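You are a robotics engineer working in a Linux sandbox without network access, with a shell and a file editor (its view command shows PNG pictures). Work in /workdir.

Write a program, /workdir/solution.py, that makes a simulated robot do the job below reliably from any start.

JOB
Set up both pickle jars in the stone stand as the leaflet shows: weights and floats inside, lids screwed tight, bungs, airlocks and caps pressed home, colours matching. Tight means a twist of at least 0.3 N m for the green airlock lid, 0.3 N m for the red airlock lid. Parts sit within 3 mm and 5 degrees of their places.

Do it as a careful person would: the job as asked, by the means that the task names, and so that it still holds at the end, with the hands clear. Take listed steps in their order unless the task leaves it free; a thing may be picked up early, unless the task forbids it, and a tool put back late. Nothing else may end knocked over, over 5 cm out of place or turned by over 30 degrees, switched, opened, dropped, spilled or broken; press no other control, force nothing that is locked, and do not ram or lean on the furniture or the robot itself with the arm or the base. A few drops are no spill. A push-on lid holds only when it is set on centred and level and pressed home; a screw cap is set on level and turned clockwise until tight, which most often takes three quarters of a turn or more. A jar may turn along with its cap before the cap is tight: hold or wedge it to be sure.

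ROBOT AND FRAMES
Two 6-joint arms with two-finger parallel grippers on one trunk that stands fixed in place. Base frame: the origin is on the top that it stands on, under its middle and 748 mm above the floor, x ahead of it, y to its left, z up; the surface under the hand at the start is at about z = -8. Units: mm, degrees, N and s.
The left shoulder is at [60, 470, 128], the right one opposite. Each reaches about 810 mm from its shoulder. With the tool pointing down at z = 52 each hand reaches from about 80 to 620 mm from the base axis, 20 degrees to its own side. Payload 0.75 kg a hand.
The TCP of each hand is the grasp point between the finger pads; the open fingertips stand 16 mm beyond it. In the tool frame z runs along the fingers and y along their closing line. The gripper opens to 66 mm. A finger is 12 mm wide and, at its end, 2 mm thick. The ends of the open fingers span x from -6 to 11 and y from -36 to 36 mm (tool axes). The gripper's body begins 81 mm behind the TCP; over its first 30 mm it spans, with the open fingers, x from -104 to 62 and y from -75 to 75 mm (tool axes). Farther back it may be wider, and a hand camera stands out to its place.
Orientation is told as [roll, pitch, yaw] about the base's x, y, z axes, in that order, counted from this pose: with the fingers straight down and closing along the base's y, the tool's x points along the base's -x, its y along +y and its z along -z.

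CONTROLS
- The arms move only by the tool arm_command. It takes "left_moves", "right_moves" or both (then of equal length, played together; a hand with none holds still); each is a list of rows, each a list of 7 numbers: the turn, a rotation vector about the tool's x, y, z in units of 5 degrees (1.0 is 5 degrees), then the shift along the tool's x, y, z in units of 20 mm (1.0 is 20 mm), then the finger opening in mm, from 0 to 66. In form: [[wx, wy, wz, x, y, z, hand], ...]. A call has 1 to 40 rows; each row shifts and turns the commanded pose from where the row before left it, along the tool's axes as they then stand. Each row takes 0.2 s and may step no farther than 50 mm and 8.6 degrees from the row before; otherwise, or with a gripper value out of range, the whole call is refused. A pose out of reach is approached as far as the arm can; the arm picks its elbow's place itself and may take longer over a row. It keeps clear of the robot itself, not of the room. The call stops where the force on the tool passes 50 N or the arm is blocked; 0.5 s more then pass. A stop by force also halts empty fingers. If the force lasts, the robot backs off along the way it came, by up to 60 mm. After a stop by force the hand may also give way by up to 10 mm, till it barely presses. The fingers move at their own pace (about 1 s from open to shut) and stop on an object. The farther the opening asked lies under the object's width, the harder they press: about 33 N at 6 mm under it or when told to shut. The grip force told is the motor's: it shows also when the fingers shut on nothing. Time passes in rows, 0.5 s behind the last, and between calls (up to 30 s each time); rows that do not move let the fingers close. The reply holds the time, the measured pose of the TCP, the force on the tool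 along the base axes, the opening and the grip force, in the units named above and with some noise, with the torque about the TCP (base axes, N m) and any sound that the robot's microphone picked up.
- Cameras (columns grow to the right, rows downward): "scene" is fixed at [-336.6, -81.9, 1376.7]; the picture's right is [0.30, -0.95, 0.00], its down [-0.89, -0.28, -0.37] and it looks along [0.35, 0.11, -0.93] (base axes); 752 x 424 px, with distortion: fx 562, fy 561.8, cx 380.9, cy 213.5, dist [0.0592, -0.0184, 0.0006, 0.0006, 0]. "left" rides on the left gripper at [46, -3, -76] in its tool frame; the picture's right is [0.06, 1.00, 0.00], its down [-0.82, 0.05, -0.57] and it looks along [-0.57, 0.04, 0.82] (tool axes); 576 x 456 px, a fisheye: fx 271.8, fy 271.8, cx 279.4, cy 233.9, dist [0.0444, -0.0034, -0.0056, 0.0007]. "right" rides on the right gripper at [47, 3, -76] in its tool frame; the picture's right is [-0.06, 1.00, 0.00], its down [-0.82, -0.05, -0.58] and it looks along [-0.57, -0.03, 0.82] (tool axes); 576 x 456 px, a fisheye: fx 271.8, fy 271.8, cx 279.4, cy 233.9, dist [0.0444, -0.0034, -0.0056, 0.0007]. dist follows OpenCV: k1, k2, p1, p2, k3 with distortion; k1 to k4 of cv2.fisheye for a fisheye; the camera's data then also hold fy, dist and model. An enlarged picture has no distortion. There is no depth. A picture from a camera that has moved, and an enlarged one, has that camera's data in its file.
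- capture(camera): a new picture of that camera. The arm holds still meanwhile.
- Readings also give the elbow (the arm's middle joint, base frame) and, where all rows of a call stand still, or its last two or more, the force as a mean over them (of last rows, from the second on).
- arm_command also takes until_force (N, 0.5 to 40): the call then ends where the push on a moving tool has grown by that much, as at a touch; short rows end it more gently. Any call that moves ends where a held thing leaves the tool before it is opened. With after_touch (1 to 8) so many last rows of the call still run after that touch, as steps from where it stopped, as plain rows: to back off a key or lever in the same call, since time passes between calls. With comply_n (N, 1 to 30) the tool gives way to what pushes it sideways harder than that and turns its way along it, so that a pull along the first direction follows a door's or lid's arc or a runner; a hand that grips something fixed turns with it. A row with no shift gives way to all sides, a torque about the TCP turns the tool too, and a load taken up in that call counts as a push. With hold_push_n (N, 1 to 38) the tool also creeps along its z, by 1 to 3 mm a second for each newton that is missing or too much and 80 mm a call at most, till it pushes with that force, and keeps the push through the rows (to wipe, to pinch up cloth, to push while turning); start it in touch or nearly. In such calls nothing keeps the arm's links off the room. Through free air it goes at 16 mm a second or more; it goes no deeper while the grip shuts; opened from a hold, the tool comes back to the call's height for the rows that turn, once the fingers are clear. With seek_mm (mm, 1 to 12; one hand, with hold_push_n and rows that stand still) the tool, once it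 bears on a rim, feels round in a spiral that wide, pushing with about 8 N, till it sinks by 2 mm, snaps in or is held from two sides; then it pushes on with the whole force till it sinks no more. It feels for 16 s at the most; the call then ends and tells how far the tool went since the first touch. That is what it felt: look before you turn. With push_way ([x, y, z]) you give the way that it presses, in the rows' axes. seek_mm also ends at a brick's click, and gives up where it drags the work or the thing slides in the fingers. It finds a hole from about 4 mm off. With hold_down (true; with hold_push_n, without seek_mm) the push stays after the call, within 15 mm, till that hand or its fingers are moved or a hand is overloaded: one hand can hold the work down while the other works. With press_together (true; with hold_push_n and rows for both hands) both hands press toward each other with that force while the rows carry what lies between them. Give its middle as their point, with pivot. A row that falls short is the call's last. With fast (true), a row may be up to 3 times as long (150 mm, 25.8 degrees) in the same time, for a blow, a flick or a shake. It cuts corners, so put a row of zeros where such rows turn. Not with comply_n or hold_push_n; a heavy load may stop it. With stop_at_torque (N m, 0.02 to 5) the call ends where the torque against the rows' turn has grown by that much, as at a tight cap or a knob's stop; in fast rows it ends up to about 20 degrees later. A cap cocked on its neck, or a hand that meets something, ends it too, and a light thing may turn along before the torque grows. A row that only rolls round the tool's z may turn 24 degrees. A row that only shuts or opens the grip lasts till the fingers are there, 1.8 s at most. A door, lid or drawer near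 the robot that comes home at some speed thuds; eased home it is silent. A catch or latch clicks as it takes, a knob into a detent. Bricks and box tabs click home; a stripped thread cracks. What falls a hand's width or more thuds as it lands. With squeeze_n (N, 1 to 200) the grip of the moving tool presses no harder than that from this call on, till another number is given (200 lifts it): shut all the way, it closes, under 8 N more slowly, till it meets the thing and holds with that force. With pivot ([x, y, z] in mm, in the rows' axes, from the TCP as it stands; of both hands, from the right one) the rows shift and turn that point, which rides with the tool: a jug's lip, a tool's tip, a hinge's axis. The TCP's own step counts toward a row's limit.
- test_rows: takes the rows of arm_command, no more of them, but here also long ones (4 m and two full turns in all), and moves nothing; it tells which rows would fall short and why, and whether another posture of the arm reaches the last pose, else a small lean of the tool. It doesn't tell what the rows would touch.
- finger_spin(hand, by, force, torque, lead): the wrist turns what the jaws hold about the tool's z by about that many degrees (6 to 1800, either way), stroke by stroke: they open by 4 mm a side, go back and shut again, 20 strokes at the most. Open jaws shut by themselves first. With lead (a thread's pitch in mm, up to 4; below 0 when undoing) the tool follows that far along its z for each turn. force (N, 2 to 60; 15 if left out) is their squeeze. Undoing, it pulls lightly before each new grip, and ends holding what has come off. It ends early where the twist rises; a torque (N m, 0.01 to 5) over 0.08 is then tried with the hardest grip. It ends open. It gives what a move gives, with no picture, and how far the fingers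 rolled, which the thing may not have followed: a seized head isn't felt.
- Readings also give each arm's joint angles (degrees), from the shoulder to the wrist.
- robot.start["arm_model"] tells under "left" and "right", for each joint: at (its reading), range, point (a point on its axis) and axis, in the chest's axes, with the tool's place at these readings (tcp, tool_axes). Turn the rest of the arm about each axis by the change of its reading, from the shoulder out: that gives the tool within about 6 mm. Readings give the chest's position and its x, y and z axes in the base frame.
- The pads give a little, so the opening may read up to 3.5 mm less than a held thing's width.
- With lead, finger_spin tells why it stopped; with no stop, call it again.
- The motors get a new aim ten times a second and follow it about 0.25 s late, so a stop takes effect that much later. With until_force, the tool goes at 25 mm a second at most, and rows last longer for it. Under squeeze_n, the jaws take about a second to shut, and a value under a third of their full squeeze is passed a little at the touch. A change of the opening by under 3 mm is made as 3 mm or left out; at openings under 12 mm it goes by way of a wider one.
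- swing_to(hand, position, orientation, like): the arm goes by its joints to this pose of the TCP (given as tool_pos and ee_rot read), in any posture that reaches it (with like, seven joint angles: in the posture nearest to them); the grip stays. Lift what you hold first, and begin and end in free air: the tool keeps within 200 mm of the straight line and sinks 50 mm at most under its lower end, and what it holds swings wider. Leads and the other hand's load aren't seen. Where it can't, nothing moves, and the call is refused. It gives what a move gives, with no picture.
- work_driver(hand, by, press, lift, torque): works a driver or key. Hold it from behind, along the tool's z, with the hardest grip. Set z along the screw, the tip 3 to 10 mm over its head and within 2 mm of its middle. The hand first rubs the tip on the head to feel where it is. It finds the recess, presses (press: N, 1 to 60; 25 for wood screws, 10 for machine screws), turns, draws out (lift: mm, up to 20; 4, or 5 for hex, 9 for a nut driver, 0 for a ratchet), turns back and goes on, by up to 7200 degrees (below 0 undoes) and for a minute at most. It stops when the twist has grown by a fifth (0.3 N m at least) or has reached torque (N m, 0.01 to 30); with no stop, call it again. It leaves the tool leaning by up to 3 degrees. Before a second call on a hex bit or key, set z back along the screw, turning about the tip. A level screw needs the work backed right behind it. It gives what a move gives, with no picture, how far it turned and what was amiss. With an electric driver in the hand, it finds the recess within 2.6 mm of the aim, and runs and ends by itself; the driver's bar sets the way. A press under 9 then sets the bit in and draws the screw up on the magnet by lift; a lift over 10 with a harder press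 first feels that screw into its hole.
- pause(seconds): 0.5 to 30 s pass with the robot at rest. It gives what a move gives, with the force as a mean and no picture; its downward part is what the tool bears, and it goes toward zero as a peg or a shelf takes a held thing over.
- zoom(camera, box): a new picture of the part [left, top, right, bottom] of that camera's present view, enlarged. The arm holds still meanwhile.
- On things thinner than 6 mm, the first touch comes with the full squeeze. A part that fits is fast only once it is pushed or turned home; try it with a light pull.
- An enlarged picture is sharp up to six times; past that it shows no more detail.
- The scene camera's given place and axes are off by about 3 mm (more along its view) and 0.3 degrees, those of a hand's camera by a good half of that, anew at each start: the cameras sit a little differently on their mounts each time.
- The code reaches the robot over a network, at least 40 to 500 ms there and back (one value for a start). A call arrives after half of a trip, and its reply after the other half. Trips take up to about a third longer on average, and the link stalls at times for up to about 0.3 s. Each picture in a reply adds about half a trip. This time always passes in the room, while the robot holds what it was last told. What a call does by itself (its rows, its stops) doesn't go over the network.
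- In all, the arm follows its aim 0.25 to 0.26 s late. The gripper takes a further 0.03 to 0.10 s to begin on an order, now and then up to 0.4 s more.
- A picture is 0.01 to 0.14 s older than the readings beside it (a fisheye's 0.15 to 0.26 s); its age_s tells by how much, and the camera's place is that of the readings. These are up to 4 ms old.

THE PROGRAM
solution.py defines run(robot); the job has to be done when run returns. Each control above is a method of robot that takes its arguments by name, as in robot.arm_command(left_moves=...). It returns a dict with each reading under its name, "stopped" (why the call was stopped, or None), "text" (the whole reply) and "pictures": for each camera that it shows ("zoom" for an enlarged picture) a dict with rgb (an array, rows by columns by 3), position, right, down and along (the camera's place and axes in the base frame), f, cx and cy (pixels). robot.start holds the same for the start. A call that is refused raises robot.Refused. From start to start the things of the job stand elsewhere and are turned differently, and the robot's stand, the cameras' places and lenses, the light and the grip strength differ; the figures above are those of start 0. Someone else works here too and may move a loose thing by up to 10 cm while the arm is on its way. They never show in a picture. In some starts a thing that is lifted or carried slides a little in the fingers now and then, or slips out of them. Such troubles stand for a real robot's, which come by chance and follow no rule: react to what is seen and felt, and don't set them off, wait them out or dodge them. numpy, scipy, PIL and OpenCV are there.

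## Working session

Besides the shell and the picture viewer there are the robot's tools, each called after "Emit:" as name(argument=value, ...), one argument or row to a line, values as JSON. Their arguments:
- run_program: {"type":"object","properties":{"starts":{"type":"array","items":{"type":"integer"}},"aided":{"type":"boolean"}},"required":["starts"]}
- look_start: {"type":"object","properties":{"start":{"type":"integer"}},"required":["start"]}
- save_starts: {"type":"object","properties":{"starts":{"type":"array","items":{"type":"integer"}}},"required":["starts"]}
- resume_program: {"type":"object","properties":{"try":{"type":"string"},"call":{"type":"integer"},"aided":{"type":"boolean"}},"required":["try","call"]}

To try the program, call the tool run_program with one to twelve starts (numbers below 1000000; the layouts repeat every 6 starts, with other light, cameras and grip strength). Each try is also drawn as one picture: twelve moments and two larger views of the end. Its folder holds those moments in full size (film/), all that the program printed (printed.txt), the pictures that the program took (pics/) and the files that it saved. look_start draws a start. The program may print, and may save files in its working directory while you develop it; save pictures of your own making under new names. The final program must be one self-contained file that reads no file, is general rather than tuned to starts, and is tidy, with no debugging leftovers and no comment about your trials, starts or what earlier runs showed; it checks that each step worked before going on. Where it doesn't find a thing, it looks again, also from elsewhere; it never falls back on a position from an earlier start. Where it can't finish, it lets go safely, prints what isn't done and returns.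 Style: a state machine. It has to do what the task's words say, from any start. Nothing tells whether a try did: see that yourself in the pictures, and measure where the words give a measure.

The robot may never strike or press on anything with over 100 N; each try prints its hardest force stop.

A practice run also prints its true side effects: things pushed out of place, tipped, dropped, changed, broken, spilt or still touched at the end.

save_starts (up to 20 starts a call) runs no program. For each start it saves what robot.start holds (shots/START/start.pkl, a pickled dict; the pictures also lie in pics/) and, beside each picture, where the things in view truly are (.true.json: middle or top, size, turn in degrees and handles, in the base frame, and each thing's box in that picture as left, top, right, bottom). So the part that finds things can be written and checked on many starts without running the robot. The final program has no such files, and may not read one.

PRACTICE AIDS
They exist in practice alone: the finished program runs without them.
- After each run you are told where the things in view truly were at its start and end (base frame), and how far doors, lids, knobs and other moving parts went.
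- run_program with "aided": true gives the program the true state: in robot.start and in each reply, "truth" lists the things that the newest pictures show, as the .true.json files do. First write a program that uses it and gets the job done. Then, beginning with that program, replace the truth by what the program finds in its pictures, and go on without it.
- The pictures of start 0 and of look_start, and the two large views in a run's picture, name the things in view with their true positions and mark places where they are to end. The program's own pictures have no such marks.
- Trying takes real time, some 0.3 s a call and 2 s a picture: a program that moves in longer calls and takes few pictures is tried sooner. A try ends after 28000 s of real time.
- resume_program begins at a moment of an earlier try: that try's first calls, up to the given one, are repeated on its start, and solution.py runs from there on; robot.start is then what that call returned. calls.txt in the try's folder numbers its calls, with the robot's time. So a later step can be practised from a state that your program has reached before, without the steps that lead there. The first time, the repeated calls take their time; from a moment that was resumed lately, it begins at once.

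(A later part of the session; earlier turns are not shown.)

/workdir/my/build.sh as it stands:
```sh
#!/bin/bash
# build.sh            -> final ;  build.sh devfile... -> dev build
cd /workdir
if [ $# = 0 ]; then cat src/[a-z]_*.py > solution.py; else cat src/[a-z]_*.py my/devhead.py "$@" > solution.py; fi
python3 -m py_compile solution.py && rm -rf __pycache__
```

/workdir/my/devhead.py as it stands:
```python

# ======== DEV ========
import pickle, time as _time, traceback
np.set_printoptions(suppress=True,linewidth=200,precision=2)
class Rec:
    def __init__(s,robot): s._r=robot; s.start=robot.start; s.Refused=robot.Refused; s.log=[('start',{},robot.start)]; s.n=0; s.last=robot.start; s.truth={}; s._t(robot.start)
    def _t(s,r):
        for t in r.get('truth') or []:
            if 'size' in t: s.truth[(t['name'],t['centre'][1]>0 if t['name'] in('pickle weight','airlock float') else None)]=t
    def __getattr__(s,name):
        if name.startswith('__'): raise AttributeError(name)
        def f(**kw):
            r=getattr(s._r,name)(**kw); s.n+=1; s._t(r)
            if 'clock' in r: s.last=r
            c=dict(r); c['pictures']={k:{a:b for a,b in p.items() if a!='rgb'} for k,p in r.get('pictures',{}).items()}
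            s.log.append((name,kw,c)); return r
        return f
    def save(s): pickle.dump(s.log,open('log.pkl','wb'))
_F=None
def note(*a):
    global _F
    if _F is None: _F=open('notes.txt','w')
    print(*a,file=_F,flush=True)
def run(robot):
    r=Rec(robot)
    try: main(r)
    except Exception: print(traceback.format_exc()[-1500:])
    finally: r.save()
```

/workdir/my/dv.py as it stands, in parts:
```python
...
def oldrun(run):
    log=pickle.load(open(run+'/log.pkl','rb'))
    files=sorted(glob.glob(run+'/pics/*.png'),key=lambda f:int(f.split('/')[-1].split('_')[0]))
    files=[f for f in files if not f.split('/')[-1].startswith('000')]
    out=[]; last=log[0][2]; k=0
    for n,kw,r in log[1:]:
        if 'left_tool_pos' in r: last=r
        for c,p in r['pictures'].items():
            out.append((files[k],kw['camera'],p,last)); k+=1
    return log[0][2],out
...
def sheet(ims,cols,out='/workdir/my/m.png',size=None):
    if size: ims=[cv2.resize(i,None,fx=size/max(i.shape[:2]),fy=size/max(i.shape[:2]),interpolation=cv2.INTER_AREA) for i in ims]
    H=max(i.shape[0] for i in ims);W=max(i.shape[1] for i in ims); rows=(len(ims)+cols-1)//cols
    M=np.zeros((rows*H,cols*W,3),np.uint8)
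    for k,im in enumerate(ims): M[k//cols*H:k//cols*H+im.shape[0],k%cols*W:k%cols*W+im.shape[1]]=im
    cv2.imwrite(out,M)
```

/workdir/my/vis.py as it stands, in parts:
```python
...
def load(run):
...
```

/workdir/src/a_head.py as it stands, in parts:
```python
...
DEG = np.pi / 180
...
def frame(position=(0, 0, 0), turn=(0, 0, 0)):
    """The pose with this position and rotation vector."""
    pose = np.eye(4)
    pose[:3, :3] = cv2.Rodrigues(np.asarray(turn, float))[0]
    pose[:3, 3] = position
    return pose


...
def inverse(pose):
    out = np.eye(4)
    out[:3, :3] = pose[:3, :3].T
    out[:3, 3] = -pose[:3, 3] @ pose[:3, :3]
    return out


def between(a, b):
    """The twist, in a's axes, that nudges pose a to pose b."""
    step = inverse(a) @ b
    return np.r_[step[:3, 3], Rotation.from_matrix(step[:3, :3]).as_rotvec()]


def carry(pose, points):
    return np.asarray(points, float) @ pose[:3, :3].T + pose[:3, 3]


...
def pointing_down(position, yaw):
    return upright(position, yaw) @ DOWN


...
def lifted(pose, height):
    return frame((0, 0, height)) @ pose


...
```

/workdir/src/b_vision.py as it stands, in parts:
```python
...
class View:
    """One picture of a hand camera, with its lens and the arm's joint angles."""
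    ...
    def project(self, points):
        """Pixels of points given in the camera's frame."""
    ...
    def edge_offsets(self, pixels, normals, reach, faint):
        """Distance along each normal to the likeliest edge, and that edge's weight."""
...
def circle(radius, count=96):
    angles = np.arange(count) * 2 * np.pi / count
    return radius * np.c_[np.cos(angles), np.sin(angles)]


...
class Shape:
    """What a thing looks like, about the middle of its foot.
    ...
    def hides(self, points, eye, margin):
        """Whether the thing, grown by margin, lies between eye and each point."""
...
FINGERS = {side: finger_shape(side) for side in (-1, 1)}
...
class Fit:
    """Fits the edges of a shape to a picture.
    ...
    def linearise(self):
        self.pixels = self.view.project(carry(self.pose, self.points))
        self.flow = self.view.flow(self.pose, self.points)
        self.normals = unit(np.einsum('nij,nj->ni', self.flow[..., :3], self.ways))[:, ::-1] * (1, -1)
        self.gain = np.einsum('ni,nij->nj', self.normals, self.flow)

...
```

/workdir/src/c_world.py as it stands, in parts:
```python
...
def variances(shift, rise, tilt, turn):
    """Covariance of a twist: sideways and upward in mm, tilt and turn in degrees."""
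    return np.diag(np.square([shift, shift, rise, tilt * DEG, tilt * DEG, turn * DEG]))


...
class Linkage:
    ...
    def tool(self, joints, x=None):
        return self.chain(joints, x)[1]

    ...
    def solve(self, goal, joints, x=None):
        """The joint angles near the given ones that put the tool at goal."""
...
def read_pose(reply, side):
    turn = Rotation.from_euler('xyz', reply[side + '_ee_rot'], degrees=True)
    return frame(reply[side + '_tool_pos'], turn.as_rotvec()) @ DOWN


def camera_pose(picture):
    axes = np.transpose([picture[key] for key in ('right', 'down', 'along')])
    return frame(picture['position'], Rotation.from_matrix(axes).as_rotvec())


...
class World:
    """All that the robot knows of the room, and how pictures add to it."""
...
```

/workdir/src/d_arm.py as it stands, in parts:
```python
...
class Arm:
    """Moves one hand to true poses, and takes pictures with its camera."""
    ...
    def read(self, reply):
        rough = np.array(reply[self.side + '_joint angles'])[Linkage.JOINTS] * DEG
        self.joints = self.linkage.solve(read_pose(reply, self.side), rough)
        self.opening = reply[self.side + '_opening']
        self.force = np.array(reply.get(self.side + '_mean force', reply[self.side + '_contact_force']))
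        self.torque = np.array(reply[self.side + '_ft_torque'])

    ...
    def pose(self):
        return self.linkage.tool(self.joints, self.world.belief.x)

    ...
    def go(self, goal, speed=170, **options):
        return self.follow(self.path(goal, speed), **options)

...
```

Emit:
run_program(
  starts=[0],
  aided=true,
)

```text
start 0: the program ran to its end; ended at 126 s after 99 calls; force stops 0; side effects: none; picture: runs/008_start0/film.png
truly, at the start (base frame, mm): jar stand middle [149.0, 8.0, 9.0], turned -71.0 degrees; green tomato jar middle [254.0, 225.0, 68.0], turned -84.0 degrees; pickle weight middle [248.0, 335.0, 15.0], turned -84.0 degrees; airlock float middle [59.0, 264.0, 19.0], turned -84.0 degrees; red pepper jar middle [267.0, -188.0, 68.0], turned -94.0 degrees; pickle weight middle [264.0, -298.0, 15.0], turned -94.0 degrees; airlock float middle [74.0, -232.0, 19.0], turned -94.0 degrees; green airlock lid middle [159.0, 216.0, 13.0], turned -84.0 degrees; green bung middle [80.0, 203.0, 13.0], turned -84.0 degrees; green airlock middle [158.0, 331.0, 41.0], turned -84.0 degrees; green airlock cap middle [68.0, 329.0, 8.0], turned -84.0 degrees; red airlock lid middle [173.0, -181.0, 13.0], turned -94.0 degrees; red bung middle [93.0, -170.0, 13.0], turned -94.0 degrees; red airlock middle [174.0, -296.0, 41.0], turned -94.0 degrees; red airlock cap middle [84.0, -296.0, 8.0], turned -94.0 degrees; pickling leaflet middle [452.0, 32.0, 125.0], turned -86.0 degrees
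truly, at the end (base frame, mm): jar stand middle [149.0, 8.0, 9.0], turned -71.0 degrees; green tomato jar middle [254.0, 225.0, 68.0], turned -84.0 degrees; pickle weight middle [248.0, 335.0, 15.0], turned -84.0 degrees; airlock float middle [59.0, 264.0, 19.0], turned -84.0 degrees; red pepper jar middle [267.0, -188.0, 68.0], turned -94.0 degrees; pickle weight middle [264.0, -298.0, 15.0], turned -94.0 degrees; airlock float middle [74.0, -232.0, 19.0], turned -94.0 degrees; green airlock lid middle [159.0, 216.0, 13.0], turned -84.0 degrees; green bung middle [80.0, 203.0, 13.0], turned -84.0 degrees; green airlock middle [158.0, 331.0, 41.0], turned -84.0 degrees; green airlock cap middle [68.0, 329.0, 8.0], turned -84.0 degrees; red airlock lid middle [173.0, -181.0, 13.0], turned -94.0 degrees; red bung middle [93.0, -170.0, 13.0], turned -94.0 degrees; red airlock middle [174.0, -296.0, 41.0], turned -94.0 degrees; red airlock cap middle [84.0, -296.0, 8.0], turned -94.0 degrees; tomato board middle [159.0, 271.0, 7.0], turned -84.0 degrees
```

```bash
cd /workdir && cut -c1-75 runs/008_start0/notes.txt | tr -s ' '
```

```text
moved 11.9 [-0.51 0.75 -0.07 0.82 0.2 -0.85]
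 t 13.2 [0. 0. 0. 0. 0. 0.] [0.29 0.99 3.31]
 t 14.4 [0. 0. 0. 0. 0. 0.] [-0.03 0.85 3.26]
 t 15.6 [0. 0. 0. 0. 0. 0.] [0.11 0.97 3.28]
 t 16.9 [0. 0. 0. 0. 0. 0.] [0.21 1. 3.47]
 t 18.1 [0. 0. 0. 0. 0. 0.] [0.01 1.19 3.12]
 t 19.4 [0. 0. 0. 0. 0. 0.] [0.15 0.91 3.46]
 t 20.6 [ 0.03 -0.01 0.01 0. 0.01 0.03] [0.15 1.18 3.51]
moved 23.8 [-0.43 0.21 -0.94 0.96 0.16 -0.31]
 t 25.0 [0. 0. 0. 0. 0. 0.] [-1.54 7.7 -2.71]
 t 26.3 [0. 0. 0. 0. 0. 0.] [-1.58 7.85 -2.82]
 t 27.5 [0. 0. 0. 0. 0. 0.] [-1.12 7.72 -2.78]
 t 28.7 [0. 0. 0. 0. 0. 0.] [-1.45 7.52 -3.09]
 t 30.0 [0. 0. 0. 0. 0. 0.] [-1.38 7.79 -3.05]
 t 31.2 [0. 0. 0. 0. 0. 0.] [-1.5 7.77 -2.72]
 t 32.5 [0. 0. 0. 0. 0. 0.] [-1.49 7.49 -2.81]
step [0.2 0.3 0.25 0. 0. 0. ] lead [-0.45 0.3 -0.74 0.98 0.33 -0
 t 33.4 [ 0.22 0.21 0.05 -0.02 -0.17 0.12] [-0.8 4.3 -1.4]
 t 34.8 [ 0.24 0.23 0.05 -0.02 -0.18 0.14] [-0.53 3.84 -0.18]
 t 36.0 [ 0.24 0.23 0.05 -0.02 -0.18 0.14] [-0.54 4.03 0.15]
step [0.2 0.3 0.25 0. 0. 0. ] lead [-0.34 0.22 -0.48 0.95 0.38 -0
 t 37.0 [ 0.07 0.37 -0.01 0.03 -0.04 0.07] [-0.9 3.4 0.1]
 t 38.3 [ 0.07 0.37 -0.01 0.03 -0.04 0.07] [-0.66 4.07 -0.61]
 t 39.5 [ 0.07 0.37 -0.01 0.03 -0.04 0.07] [-0.45 4.12 -0.63]
step [0.2 0.3 0.25 0. 0. 0. ] lead [-0.39 0.33 -0.32 0.93 0.35 -0
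 t 40.5 [ 0.26 0.19 0.09 0.02 0.04 -0.04] [ 0.7 -0.3 3.1]
 t 41.8 [ 0.27 0.18 0.1 0.02 0.04 -0.03] [ 0.38 -0.35 3.17]
 t 43.0 [ 0.27 0.18 0.1 0.02 0.04 -0.03] [ 0.73 -0.44 3.13]
step [0.2 0.3 0.25 0. 0. 0. ] lead [-0.28 0.16 -0.23 0.96 0.46 -0
 t 44.0 [ 0.08 0.47 0.15 -0.03 -0.12 -0.12] [-0.2 1.1 1. ]
 t 45.2 [ 0.09 0.54 0.08 -0.05 -0.01 -0.11] [-0.04 1.85 1.12]
 t 46.5 [ 0.09 0.54 0.08 -0.05 -0.01 -0.11] [-0.15 1.43 1.16]
step [0.2 0.3 0.25 0. 0. 0. ] lead [-0.23 0.02 0.07 0.89 0.32 -0
 t 47.4 [ 0.14 0.37 0.03 0.09 0.04 -0.05] [ 0. -0.2 2.7]
 t 48.6 [ 0.24 0.42 -0. 0.09 0.02 -0.05] [0.42 0.29 1.91]
 t 49.9 [ 0.24 0.42 -0. 0.09 0.02 -0.05] [ 0.58 -0.01 2.08]
step [0.2 0.3 0.25 0. 0. 0. ] lead [-0.36 0.13 0.05 0.9 0.27 -0
 t 50.9 [ 0.23 0.14 0.3 -0.01 0.07 0.23] [ 0.3 -0.5 2.2]
 t 52.2 [ 0.24 0.19 0.33 -0.03 0.09 0.24] [ 0.35 -0.1 2.6 ]
 t 53.5 [ 0.24 0.19 0.33 -0.03 0.09 0.24] [ 0.29 -0.06 2.49]
step [0.2 0.3 0.25 0. 0. 0. ] lead [-0.28 0.21 -0.14 0.86 0.3 -0
 t 54.5 [ 0.11 0.17 0.41 0.06 -0.05 -0.18] [1.2 0.4 2.8]
 t 55.7 [ 0.12 0.15 0.46 0.06 -0.08 -0.17] [ 0.22 -0.36 2.67]
 t 57.0 [ 0.13 0.22 0.37 0.04 0.04 -0.16] [ 0.58 -0.59 2.61]
step [-0.2 -0.3 -0.25 0. 0. 0. ] lead [-0.5 -0.14 -0.35 0.88 0
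 t 57.9 [ 0. -0. 0. 0. -0. 0.] [-0.9 0.8 0.9]
 t 59.2 [ 0. -0. 0. 0. -0. 0.] [-0.49 1.08 0.59]
 t 60.4 [ 0. -0. 0. 0. -0. 0.] [-0.69 1.13 0.49]
step [-0.2 -0.3 -0.25 0. 0. 0. ] lead [-0.66 -0.33 -0.75 0.91 0
 t 61.4 [-0.04 -0.1 0.15 -0.03 0.05 -0.04] [-1.8 5.8 -3. ]
 t 62.6 [-0.04 -0.1 0.15 -0.03 0.05 -0.04] [-1.79 5.81 -3.22]
 t 63.9 [-0.04 -0.1 0.15 -0.03 0.05 -0.04] [-1.36 5.65 -3.1 ]
step [-0.2 -0.3 -0.25 0. 0. 0. ] lead [-0.78 -0.69 -0.74 1.07 0
 t 64.9 [-0.08 0.05 -0.25 -0.16 0.06 0.1 ] [ 0.2 1.8 -0.7]
 t 66.2 [-0.11 0.01 -0.19 -0.14 -0.05 0.08] [-0.46 0.53 -0.84]
 t 67.4 [-0.11 0.01 -0.19 -0.14 -0.05 0.08] [-0.63 0.81 -0.89]
step [-0.2 -0.3 -0.25 0. 0. 0. ] lead [-0.54 -0.89 -0.39 0.81 0
 t 68.3 [-0.42 -0.05 -0.66 0.24 0.15 -0.01] [-0.6 5.6 -4.1]
 t 69.6 [-0.42 -0.07 -0.63 0.14 0.12 -0.02] [-0.65 1.86 -2.36]
 t 70.8 [-0.42 -0.07 -0.63 0.14 0.12 -0.02] [-0.71 2.02 -2.58]
step [-0.2 -0.3 -0.25 0. 0. 0. ] lead [-0.67 -1.25 -0.39 0.98 0
 t 71.8 [-0.07 0.08 -0.28 -0.08 0.09 -0.07] [-1.2 2.2 -4.2]
 t 73.1 [-0.08 0.1 -0.34 -0.08 0.12 -0.08] [-1.47 3.21 -4.11]
 t 74.3 [-0.08 0.1 -0.34 -0.08 0.12 -0.08] [-0.89 3.28 -3.98]
step [-0.2 -0.3 -0.25 0. 0. 0. ] lead [-0.78 -1.48 -0.66 1.05 0
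 t 75.3 [-0.08 -0.09 0.08 -0.07 -0.11 0.11] [ 0.9 -2. -2. ]
 t 76.5 [-0.13 -0.09 0.07 -0.06 -0.1 0.17] [-0.1 -1.41 -2.12]
 t 77.8 [-0.13 -0.09 0.07 -0.06 -0.1 0.17] [-0.08 -1.53 -1.78]
step [-0.2 -0.3 -0.25 0. 0. 0. ] lead [-0.62 -1.82 -0.53 0.88 0
 t 78.8 [-0.31 0.04 -0.38 0.17 0.07 -0.01] [-0.9 -1.9 -2. ]
 t 80.0 [-0.36 0.04 -0.37 0.17 0.06 0.05] [ 0.11 -1.45 -2.65]
 t 81.2 [-0.36 0.04 -0.37 0.17 0.06 0.05] [-0.19 -1.48 -2.81]
step [-0.2 -0.3 -0.25 0. 0. 0. ] lead [-0.75 -2.11 -0.5 1.02 -0
 t 82.2 [-0.03 -0.01 -0.29 -0.15 0.05 -0.04] [-0.3 -1.6 -3.9]
 t 83.4 [-0.04 -0.09 -0.26 -0.13 0.02 -0.06] [ 0.41 -2.63 -2.48]
 t 84.7 [-0.04 -0.09 -0.26 -0.13 0.02 -0.06] [ 0.13 -2.92 -2.73]
step [0. 0. 0. 0.15 0.15 0.15] lead [-0.61 -1.94 -0.48 1.01 0.19 -0
 t 85.7 [-0.12 -0.08 -0.05 0.14 -0.05 -0.01] [ 1.1 -5.6 -0.3]
 t 86.9 [-0.13 -0.13 0. 0.17 -0.14 -0.02] [ 1.26 -6.25 0.1 ]
step [0. 0. 0. 0.15 0.15 0.15] lead [-0.63 -1.79 -0.51 1.1 0.42 -0
 t 87.9 [ 0.02 -0.1 -0.01 0.03 0.02 0.22] [ 1.9 -6.8 0.6]
 t 89.2 [ 0.02 -0.1 -0.03 0.03 0.04 0.22] [ 1.79 -7.41 1.33]
step [0. 0. 0. 0.15 0.15 0.15] lead [-0.6 -1.79 -0.51 0.99 0.31 -0
 t 90.1 [-0.02 0. 0.02 0.25 0.24 0.2 ] [ 0.7 -2.7 -1.9]
 t 91.4 [-0.03 0. 0.02 0.26 0.24 0.29] [ 1.01 -3.25 -1.77]
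step [0. 0. 0. 0.15 0.15 0.15] lead [-0.6 -1.79 -0.52 1.14 0.46 -0
 t 92.3 [0. 0. 0. 0. 0. 0.] [ 0.8 -3.3 -2.4]
 t 93.7 [0. 0. 0. 0. 0. 0.] [ 0.96 -3.11 -1.78]
step [0. 0. 0. 0.15 0.15 0.15] lead [-0.6 -1.79 -0.52 1.29 0.61 -0
 t 94.6 [0. 0. 0. 0. 0. 0.] [ 2.2 -7.9 0.6]
 t 95.9 [0. 0. 0. 0. 0. 0.] [ 2.01 -7.57 0.46]
step [0. 0. 0. 0.15 0.15 0.15] lead [-0.66 -1.83 -0.41 1.22 0.23 -0
 t 96.9 [ 0.06 0.04 -0.11 0.22 0.53 0.38] [ 0.5 -1.2 -3.4]
 t 98.1 [ 0.06 0.04 -0.11 0.22 0.53 0.38] [ 0.52 -1.16 -3.24]
step [ 0. 0. 0. -0.15 -0.15 -0.15] lead [-0.66 -1.81 -0.43 1.07 0
 t 99.1 [-0. -0.02 0.03 -0. -0.01 -0. ] [-0.2 0.9 -4.6]
 t 100.3 [-0. -0.02 0.03 -0. -0.01 -0. ] [-0.17 0.17 -4.19]
step [ 0. 0. 0. -0.15 -0.15 -0.15] lead [-0.59 -1.81 -0.26 0.9 -0
 t 101.3 [-0.07 -0. -0.17 0.02 0.08 -0.07] [ 0.1 -0.7 -3. ]
 t 102.6 [-0.07 -0.02 -0.14 -0.08 0.05 -0.07] [ 0.72 -3.29 -1.42]
step [ 0. 0. 0. -0.15 -0.15 -0.15] lead [-0.54 -1.84 -0.14 0.87 -0
 t 103.5 [-0.05 0.05 -0.15 -0.02 0.1 -0.45] [-0.2 1.5 -3.6]
 t 104.8 [-0.05 0.07 -0.17 -0.02 0.11 -0.45] [-0.38 1.03 -4.16]
step [ 0. 0. 0. -0.15 -0.15 -0.15] lead [-0.6 -1.77 -0.21 0.87 0
 t 105.7 [ 0.06 -0.08 0.1 -0.15 -0.67 0.14] [ 1.8 -8.7 2.3]
 t 106.9 [ 0.06 -0.08 0.1 -0.15 -0.67 0.14] [ 2.22 -8.87 2.55]
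step [ 0. 0. 0. -0.15 -0.15 -0.15] lead [-0.55 -1.79 -0.18 0.72 -0
 t 107.9 [-0.05 0.02 -0.03 -0.01 0.01 -0.15] [ 1.4 -9.2 1.7]
 t 109.2 [-0.05 0.02 -0.03 -0.01 0.01 -0.15] [ 1.64 -9.06 2.68]
step [ 0. 0. 0. -0.15 -0.15 -0.15] lead [-0.51 -1.81 -0.17 0.6 -0
 t 110.1 [-0.04 0.02 -0.01 -0.02 -0.01 -0.54] [ 1.1 -5.7 0.4]
 t 111.3 [-0.04 0.02 -0.01 -0.02 -0.01 -0.54] [ 1.06 -5.85 0.81]
step [ 0. 0. 0. -0.15 -0.15 -0.15] lead [-0.45 -1.81 -0.17 0.45 -0
 t 112.3 [-0.06 -0. 0. -0. 0. -0.06] [ 1. -5.1 1.5]
 t 113.5 [-0.06 -0. 0. -0. 0. -0.06] [ 0.93 -5.46 0.4 ]
step [1. 2. 1.5 0. 0. 0. ] lead [-0.47 0.13 -0.12 0.98 0.3 -0.51]
 t 114.7 [ 1.02 0.05 1.44 -0.53 -0.6 0.1 ] [-0.2 -0.1 3.2]
 t 115.9 [ 0.96 0.26 1.44 -0.48 -0.59 0.05] [-0.06 0.88 1.39]
 t 117.2 [ 0.96 0.26 1.44 -0.48 -0.59 0.05] [0.12 1.3 1.12]
 t 118.4 [ 0.96 0.26 1.44 -0.48 -0.59 0.05] [-0.06 1.17 1.33]
 t 119.7 [ 0.96 0.26 1.44 -0.48 -0.59 0.05] [0.1 1.27 1.52]
step [-1. -2. -1.5 0. 0. 0. ] lead [-0.75 -2.05 -0.55 0.88 0.22 -0
 t 120.6 [-0.67 -0.03 -1.06 0.05 0.07 0.02] [ 0.7 0.6 -3.7]
 t 121.9 [-0.74 -0. -1.16 0.14 0.17 -0.04] [-0.21 -0.81 -3.83]
 t 123.2 [-0.74 -0. -1.16 0.14 0.17 -0.04] [-0.21 -0.88 -3.72]
 t 124.4 [-0.74 -0. -1.16 0.14 0.17 -0.04] [-0.06 -0.85 -3.97]
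 t 125.8 [-0.74 -0. -1.16 0.14 0.17 -0.04] [-0.12 -0.56 -3.91]
```

```bash
cd /workdir && python3 - <<'E'
import pickle,numpy as np
np.set_printoptions(suppress=True,linewidth=200,precision=2)
l=pickle.load(open('runs/008_start0/log.pkl','rb'))
L=l[19:]
for (n,kw,r),(n2,_,_) in zip(L,L[1:]+[('arm_command',0,0)]):
    if n2=='arm_command': print(r['clock'],np.delete(r['left_joint angles'],2),r['left_tool_pos'],r['left_ee_rot'],r['left_ft_torque'])
E
```

```text
36.0 [ 76.6  11.2  76.7  -0.2  93.6 -13.9] [155.9, 70.1, 221.9] [-0.2, 1.5, -90.5] [0.15, 0.07, 0.0]
39.5 [ 76.7  11.6  76.7  -0.2  93.6 -13.9] [155.5, 69.2, 219.3] [-0.3, 1.8, -90.5] [-0.05, 0.01, 0.01]
43.0 [ 76.9  11.7  76.8  -0.2  93.6 -13.9] [153.5, 68.9, 217.5] [-0.4, 2.1, -90.8] [0.15, 0.04, 0.05]
46.5 [ 77.   12.3  76.8  -0.1  93.6 -14. ] [153.2, 68.2, 213.2] [-0.5, 2.7, -91.0] [-0.14, -0.07, 0.03]
49.9 [ 77.3  12.7  76.9  -0.1  93.6 -14. ] [151.3, 67.2, 210.2] [-0.7, 3.1, -91.3] [-0.16, -0.03, 0.0]
53.5 [ 77.5  12.9  77.3  -0.1  93.6 -13.8] [149.5, 68.0, 207.2] [-0.8, 3.7, -91.3] [-0.05, -0.06, -0.02]
57.0 [ 77.7  13.1  77.7  -0.1  93.7 -13.9] [148.2, 68.9, 203.8] [-1.0, 4.3, -91.6] [0.01, 0.0, -0.02]
60.4 [ 77.7  13.1  77.7  -0.1  93.7 -14. ] [148.2, 68.9, 203.8] [-1.0, 4.3, -91.6] [-0.09, 0.01, 0.02]
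63.9 [ 77.6  13.1  77.6  -0.1  93.9 -14. ] [148.4, 69.8, 203.8] [-1.0, 4.4, -91.6] [-0.06, 0.02, 0.02]
67.4 [ 77.5  13.1  77.5  -0.2  93.8 -13.9] [149.8, 69.2, 204.7] [-0.8, 4.2, -91.4] [0.13, 0.12, -0.01]
70.8 [ 77.1  13.   76.8  -0.1  93.9 -13.9] [152.6, 68.1, 208.4] [-0.8, 3.6, -91.0] [-0.14, -0.01, 0.01]
74.3 [ 77.   13.   76.6  -0.2  93.9 -14. ] [153.6, 67.4, 209.4] [-0.7, 3.5, -91.0] [-0.18, 0.01, 0.02]
77.8 [ 76.9  13.   76.6  -0.3  93.9 -13.9] [154.7, 67.7, 209.7] [-0.6, 3.4, -90.7] [0.02, 0.04, -0.06]
81.2 [ 76.5  13.   76.2  -0.1  94.  -13.9] [156.9, 67.1, 211.3] [-0.7, 3.1, -90.3] [0.07, 0.0, -0.01]
84.7 [ 76.5  13.   75.9  -0.2  94.  -13.9] [157.8, 66.6, 213.3] [-0.5, 2.8, -90.3] [0.02, 0.06, 0.03]
86.9 [ 76.4  12.8  76.    0.   93.9 -13.8] [158.2, 66.4, 214.2] [-0.6, 2.5, -90.2] [0.2, -0.03, 0.0]
89.2 [ 76.4  12.7  75.9   0.   93.9 -13.7] [157.9, 66.5, 215.1] [-0.6, 2.4, -90.0] [0.16, -0.01, 0.02]
91.4 [ 76.4  12.7  75.9   0.2  94.1 -13.4] [157.0, 67.2, 215.0] [-0.9, 2.6, -89.7] [-0.18, -0.07, -0.01]
93.7 [ 76.4  12.7  75.9   0.2  94.1 -13.4] [157.0, 67.2, 215.0] [-0.9, 2.6, -89.7] [-0.14, -0.08, -0.02]
95.9 [ 76.4  12.7  75.9   0.2  94.1 -13.4] [157.0, 67.2, 215.0] [-0.9, 2.6, -89.7] [-0.1, -0.03, 0.01]
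98.1 [ 76.4  12.7  75.9   0.5  94.6 -13. ] [155.5, 68.3, 215.4] [-1.2, 3.0, -89.4] [-0.16, -0.12, -0.02]
100.3 [ 76.4  12.7  75.9   0.5  94.6 -13. ] [155.5, 68.4, 215.4] [-1.2, 3.0, -89.4] [-0.17, -0.05, 0.0]
102.6 [ 76.3  12.7  75.7   0.4  94.7 -13. ] [156.3, 68.3, 216.3] [-1.1, 2.9, -89.4] [-0.01, 0.03, -0.04]
104.8 [ 76.3  12.7  75.7   0.3  94.7 -13.4] [156.8, 68.1, 216.7] [-1.1, 2.9, -89.8] [-0.14, 0.03, 0.02]
106.9 [ 76.3  12.7  75.7   0.2  94.1 -13.4] [157.3, 66.3, 216.7] [-0.8, 2.3, -89.7] [0.11, 0.11, -0.01]
109.2 [ 76.3  12.7  75.7   0.2  94.1 -13.5] [157.7, 66.3, 216.7] [-0.8, 2.3, -89.8] [0.18, 0.06, 0.04]
111.3 [ 76.3  12.7  75.7   0.2  94.1 -14. ] [158.1, 66.3, 216.6] [-0.8, 2.3, -90.3] [0.17, 0.08, 0.03]
113.5 [ 76.2  12.7  75.7   0.2  94.1 -14.1] [158.5, 66.4, 216.6] [-0.8, 2.3, -90.3] [0.16, 0.05, 0.04]
119.7 [ 77.2  12.9  77.1  -0.3  93.5 -14.1] [152.8, 67.6, 207.3] [-0.6, 3.5, -91.2] [-0.14, -0.03, -0.01]
125.8 [ 76.4  12.9  76.1  -0.2  93.6 -14.1] [158.3, 65.4, 213.2] [-0.5, 2.5, -90.5] [-0.17, -0.09, -0.04]
```

```bash
cd /workdir && cat > my/e5.py <<'E'
def main(robot):
    w=World(); arms=[Arm(robot,h,w) for h in('left','right')]
    for a in arms: a.go(pointing_down((250,a.outward*400,280),0))
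    a=arms[0]; L=a.linkage
    def send(aims,rest=1):
        ps=[L.tool(q) for q in [a.aim]+list(aims)]; st=[between(p,q) for p,q in zip(ps,ps[1:])]+[np.zeros(6)]*rest
        r=robot.arm_command(left_moves=np.array([[*s[3:]/DEG/5,*s[:3]/20,66] for s in st]).tolist()); a.read(r); a.aim=aims[-1]
    for g in (pointing_down((160,70,170),-90),pointing_down((200,-30,240),-70)):
        a.go(g); qg=L.solve(g,a.joints); 
        down=L.solve(lifted(g,-1),qg)-qg; note('down per mm',down/DEG)
        def rep(tag): note(tag,'err',between(g,a.pose)[:3],'dq',(a.joints-qg)/DEG)
        for mode in('ramp','slowramp','degauss'):
            aim=a.aim.copy()
            for k in range(5):
                if mode=='degauss':
                    A=np.array([.8,1.8,1.3,.8,.8,.8])*DEG
                    send([aim+A*f for f in(1,1,-.8,-.8,.62,.62,-.46,-.46,.32,.32,-.2,-.2,.1,0)])
                else:
                    b=-np.array([1.2,3.2,2.0*np.sign(down[2]),1.2,1.4*np.sign(down[4]),1.2])*DEG
                    fs=(1,1,.7,.4,.15,0) if mode=='ramp' else (1,1,.8,.6,.45,.3,.2,.1,0)
                    send([aim+b*f for f in (.5,)+fs])
                rep(mode); 
                aim=aim+(qg-a.joints)*(1 if k<2 else .7)
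            for k in range(2):
                send([a.aim+down*1.5,a.aim+down*3,a.aim+down*4.5]); rep('   on')
E
my/build.sh my/e5.py
```

```text
(no output)
```

Emit:
run_program(
  starts=[7],
  aided=true,
)

```text
start 7: the program ran to its end; ended at 117 s after 46 calls; force stops 0; side effects: none; picture: runs/009_start7/film.png
truly, at the start (base frame, mm): jar stand middle [158.0, -9.0, 13.0], turned -68.0 degrees; green tomato jar middle [217.0, 181.0, 72.0], turned -87.0 degrees; pickle weight middle [215.0, 291.0, 19.0], turned -87.0 degrees; airlock float middle [24.0, 228.0, 23.0], turned -87.0 degrees; red pepper jar middle [281.0, -193.0, 72.0], turned -86.0 degrees; pickle weight middle [293.0, -302.0, 19.0], turned -86.0 degrees; airlock float middle [95.0, -263.0, 23.0], turned -86.0 degrees; green airlock lid middle [122.0, 175.0, 17.0], turned -87.0 degrees; green bung middle [42.0, 166.0, 16.0], turned -87.0 degrees; green airlock middle [125.0, 291.0, 44.0], turned -87.0 degrees; green airlock cap middle [35.0, 291.0, 12.0], turned -87.0 degrees; red airlock lid middle [186.0, -199.0, 17.0], turned -86.0 degrees; red bung middle [106.0, -199.0, 16.0], turned -86.0 degrees; red airlock middle [203.0, -313.0, 44.0], turned -86.0 degrees; red airlock cap middle [114.0, -325.0, 12.0], turned -86.0 degrees; pickling leaflet middle [430.0, -45.0, 128.0], turned -84.0 degrees
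truly, at the end (base frame, mm): jar stand middle [158.0, -9.0, 13.0], turned -68.0 degrees; green tomato jar middle [217.0, 181.0, 72.0], turned -87.0 degrees; pickle weight middle [215.0, 291.0, 19.0], turned -87.0 degrees; airlock float middle [24.0, 228.0, 23.0], turned -87.0 degrees; red pepper jar middle [281.0, -193.0, 72.0], turned -86.0 degrees; pickle weight middle [293.0, -302.0, 19.0], turned -86.0 degrees; airlock float middle [95.0, -263.0, 23.0], turned -86.0 degrees; green airlock lid middle [122.0, 175.0, 17.0], turned -87.0 degrees; green bung middle [42.0, 166.0, 16.0], turned -87.0 degrees; green airlock middle [125.0, 291.0, 44.0], turned -87.0 degrees; green airlock cap middle [35.0, 291.0, 12.0], turned -87.0 degrees; red airlock lid middle [186.0, -199.0, 17.0], turned -86.0 degrees; red bung middle [106.0, -199.0, 16.0], turned -86.0 degrees; red airlock middle [203.0, -313.0, 44.0], turned -86.0 degrees; red airlock cap middle [114.0, -325.0, 12.0], turned -86.0 degrees; pickling leaflet middle [430.0, -45.0, 128.0], turned -84.0 degrees
```

```bash
cd /workdir && cat runs/009_start7/notes.txt | tr -s ' '
```

```text
down per mm [ 0. 0.03 0.16 -0. -0.18 0. ]
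ramp err [-3.4 -0.2 -4.1] dq [ 0.64 0.27 -1.16 -1.05 0.52 -0.13]
ramp err [ 1.1 -0.1 1. ] dq [-0.05 -0.31 0.62 0.05 -0.51 -0.25]
ramp err [-0.1 -0.6 -0.1] dq [ 0.1 0.05 -0.09 -0.02 0.14 0.2 ]
ramp err [-0.1 0.5 -1.5] dq [ 0.05 0.1 -0.43 -0.24 0.47 0.09]
ramp err [-0.1 -0.3 -0.9] dq [-0. -0. -0.17 0.1 0.2 -0.12]
 on err [-0.4 -1. 3.4] dq [ 0.1 0.14 0.46 0.1 -0.58 0.09]
 on err [ 0. -1. 8.5] dq [ 0.09 0.22 1.34 0.1 -1.53 0.07]
slowramp err [-0.2 -0.6 8.6] dq [ 0.13 0.25 1.32 -0.1 -1.59 0.05]
slowramp err [-0.6 -0.6 1. ] dq [-0.04 0.16 -0.03 0.29 -0.06 0.02]
slowramp err [ 0.5 0.7 -1.3] dq [-0.02 -0.13 -0.07 -0.2 0.15 0.01]
slowramp err [ 0.4 -0.4 -0.8] dq [ 0.11 -0. -0.15 -0.15 0.32 0.03]
slowramp err [-1.3 -0.4 0.4] dq [-0.02 0.14 -0.11 0.24 -0.17 0.05]
 on err [-1.1 -0.3 4. ] dq [-0.04 0.2 0.49 0.25 -0.84 0.02]
 on err [-1. -0.1 8.8] dq [-0.07 0.34 1.23 0.25 -1.71 -0.01]
degauss err [-0.4 -1.6 18.9] dq [ 0.13 1.45 1.63 0.2 -1.8 0. ]
degauss err [-0.6 1.4 -2.7] dq [-0.13 -0.25 -0.17 -0.07 -0.11 0.18]
degauss err [-0.3 -0.8 2.7] dq [ 0.01 0.34 0.06 0.22 -0.03 -0.12]
degauss err [ 0.6 -0.4 0.5] dq [ 0.02 0.09 -0.03 0.02 0.25 -0.28]
degauss err [2.7 0.1 2.4] dq [-0.11 -0.15 0.68 -0. -0.11 -0. ]
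 on err [ 1.1 -0.4 2.5] dq [ 0.01 -0.22 0.78 0.02 -0.66 0. ]
 on err [-0.4 0.1 3.5] dq [ 0.02 -0.24 1.01 -0.05 -1.4 0.13]
down per mm [-0. -1.11 2.4 -0. -1.29 -0. ]
ramp err [0.03 1.39 1.2 ] dq [-0.12 0.9 -1.54 -0.09 0.94 0.23]
ramp err [ 1.6 1.75 -3.5 ] dq [-0.14 -0.17 -0.42 -0.12 0.51 0.2 ]
ramp err [-2.01 2.89 5.5 ] dq [-0.22 -1.28 3.71 -0.33 -2.31 -0.47]
ramp err [ 2.61 1.91 -7.6 ] dq [-0.16 -2.96 4.16 -0.07 -2.09 -0.4 ]
ramp err [ 0.2 -0.25 -2.1 ] dq [-0.04 -1.03 1.57 0.19 -0.96 0.15]
 on err [-2.58 -0.51 21.6 ] dq [-0.05 -2.4 9.26 0.25 -5.18 0.15]
 on err [ 3.42 -0.03 27.9 ] dq [ -0.06 -7.18 19.43 0.25 -10.56 0.22]
slowramp err [ 6.01 -0.15 7. ] dq [ 0.01 -8.87 18.28 0.16 -10.02 0.26]
slowramp err [0.61 0.65 1.8 ] dq [-0.04 -0.54 1.46 -0.08 -0.51 -0.28]
slowramp err [-0.56 -0.21 0.1 ] dq [ 0.06 -0.36 0.73 -0.13 -0.57 0.2 ]
slowramp err [-0.03 -0.22 0.3 ] dq [ 0.02 0.75 -1.43 0.01 0.78 -0.07]
slowramp err [-1.3 0.06 7. ] dq [-0.11 -1.27 4.02 0.27 -2.26 0.01]
 on err [-2.65 -0.33 23.9 ] dq [-0.09 -1.74 8.48 0.29 -4.56 0.03]
 on err [ 3.73 -0.88 31.4 ] dq [ 0.03 -6.98 19.78 0.28 -10.61 0.11]
degauss err [ 6.93 -0.03 19. ] dq [ -0.07 -9.23 21.33 0.36 -11.53 0.14]
degauss err [-0.15 -0.16 -0.3 ] dq [ 0.1 0.11 -0.28 -0.24 0.09 -0.12]
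degauss err [ 0.65 -0.61 0.6 ] dq [ 0.11 -0.5 1.11 -0.1 -0.41 -0.04]
degauss err [-2.11 0.83 8.7 ] dq [-0.17 0.98 -0.04 0.19 -0.05 -0.18]
degauss err [ 0.13 -1.23 1.9 ] dq [ 0.05 -0.23 0.87 0.25 -0.35 -0.03]
 on err [ 0.06 -1.04 12.4 ] dq [ 0.01 -3.56 9.55 0.29 -5.11 0.03]
 on err [ 6.97 -0.44 20.2 ] dq [ 0. -8.93 21.05 0.28 -11.23 0.09]
```

```bash
cd /workdir
cat > my/fcal.py <<'E'
from dv import *
from scipy.optimize import least_squares
D=[]
for s in range(20):
    st=pickle.load(open(f'shots/{s}/start.pkl','rb'))
    for h in('left','right'):
        lens=inverse(read_pose(st,h))@camera_pose(st['pictures'][h]); D.append((View(st['pictures'][h],None,None),lens,h))
print('lens',np.mean([d[1][:3,3] for d in D[::2]],0),np.std([d[1][:3,3] for d in D[::2]],0),np.mean([d[1][:3,3] for d in D[1::2]],0))
A=np.array([9,1.5,17.]);E=np.array([20.5,15.9,-30]);B=np.array([-1,0,17.]);Dd=np.array([-23.5,6.4,-53.5])
L=np.array([[(8,0,17),(0,0,17)],[B+(Dd-B)*.04,B+(Dd-B)*.85],[A+(E-A)*.05,A+(E-A)*.7]],float)
def shape(L): return Shape([(l+(0,33,0))*(1,s,1) for s in(1,-1) for l in L],faint=3.)
S=variances(1.8,1.8,.2,.2)
for it in range(6):
    T=[];R=[]
    for v,lens,h in D:
        f=Fit(v,shape(L),inverse(lens),S,[]).run(); f.linearise()
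        T.append(np.r_[f.twist,f.support])
        o,wt=v.edge_offsets(f.pixels,f.normals,2,3)
        g=f.gain; R.append((f.numbers,f.points,o+g@f.twist,wt,g[:,:3]))
    T=np.array(T); print(it,'mean',T.mean(0),'sd',T.std(0),'min sup',T[:,6].min(),'post',np.sqrt(np.diag(f.remaining))[:3])
    for k in range(3):
        X=[];y=[]
        for n,P,o,wt,g in R:
            m=(n%3==k)&(wt>.5); sg=np.where(n[m]<3,1,-1); P=P[m]*np.c_[0*sg+1,sg,0*sg+1]-(0,33,0); G=g[m]*np.c_[0*sg+1,sg,0*sg+1]
            t=(P-L[k,0])@(L[k,1]-L[k,0])/((L[k,1]-L[k,0])**2).sum()
            X.append(np.c_[G*(1-t)[:,None],G*t[:,None]]);y.append(o[m])
        X=np.vstack(X);y=np.concatenate(y)
        L[k]+=np.linalg.solve(X.T@X+np.eye(6)*len(y)*.3,X.T@y).reshape(2,3)
print(L.round(1).tolist())
ims=[]
for v,lens,h in D[4:8]:
    f=Fit(v,shape(L),inverse(lens),S,[]).run(); im=(255*(np.clip(v.rgb[:,:,::-1],0,255)/255)**.6).astype(np.uint8).copy()
    yy,xx=np.mgrid[-300:300:4,-300:300:4]; P=carry(lens,np.c_[xx.ravel(),yy.ravel(),0*xx.ravel()+150.]); hid=0
    for s in(1,-1):
        b=inverse(f.pose@frame((0,s*33,0))); hid=hid|FINGERS[s].hides(carry(b@inverse(lens),P),b[:3,3],0)
    for u in v.project(carry(inverse(lens),P))[hid>0]: cv2.circle(im,tuple(u.round().astype(int)),0,(0,255,0),-1)
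    for u in v.project(carry(f.pose,f.points)): cv2.circle(im,tuple(u.round().astype(int)),1,(255,0,255),-1)
    ims.append(im[100:])
sheet(ims,2)
E
python3 my/fcal.py
```

```text
lens [ 47.35  -2.38 -76.55] [0.11 0.17 0.15] [ 46.75   2.6  -76.08]
0 mean [-0.13 -0.16 -0.42  0.    0.01 -0.    0.98] sd [1.25 1.01 1.72 0.   0.   0.   0.02] min sup 0.9334710836410522 post [0.13 0.11 0.33]
1 mean [-0.01 -0.16  0.    0.    0.   -0.    0.98] sd [1.25 1.01 1.71 0.   0.   0.   0.02] min sup 0.9333140254020691 post [0.13 0.11 0.32]
2 mean [-0.02 -0.16  0.03  0.    0.   -0.    0.98] sd [1.24 1.01 1.71 0.   0.   0.   0.02] min sup 0.9333333373069763 post [0.13 0.11 0.32]
3 mean [-0.02 -0.16  0.04  0.   -0.   -0.    0.98] sd [1.24 1.   1.7  0.   0.   0.   0.02] min sup 0.9200000166893005 post [0.13 0.11 0.32]
4 mean [-0.03 -0.15  0.05  0.   -0.   -0.    0.98] sd [1.24 1.   1.7  0.   0.   0.   0.02] min sup 0.9399999976158142 post [0.13 0.11 0.32]
5 mean [-0.02 -0.15  0.04  0.   -0.   -0.    0.98] sd [1.23 0.99 1.69 0.   0.   0.   0.02] min sup 0.934978723526001 post [0.13 0.11 0.32]
[[[8.0, 0.0, 15.8], [-0.0, -0.1, 15.9]], [[-0.6, -0.2, 13.7], [-18.9, 4.2, -43.4]], [[10.0, 0.8, 14.3], [17.2, 9.7, -16.4]]]
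```

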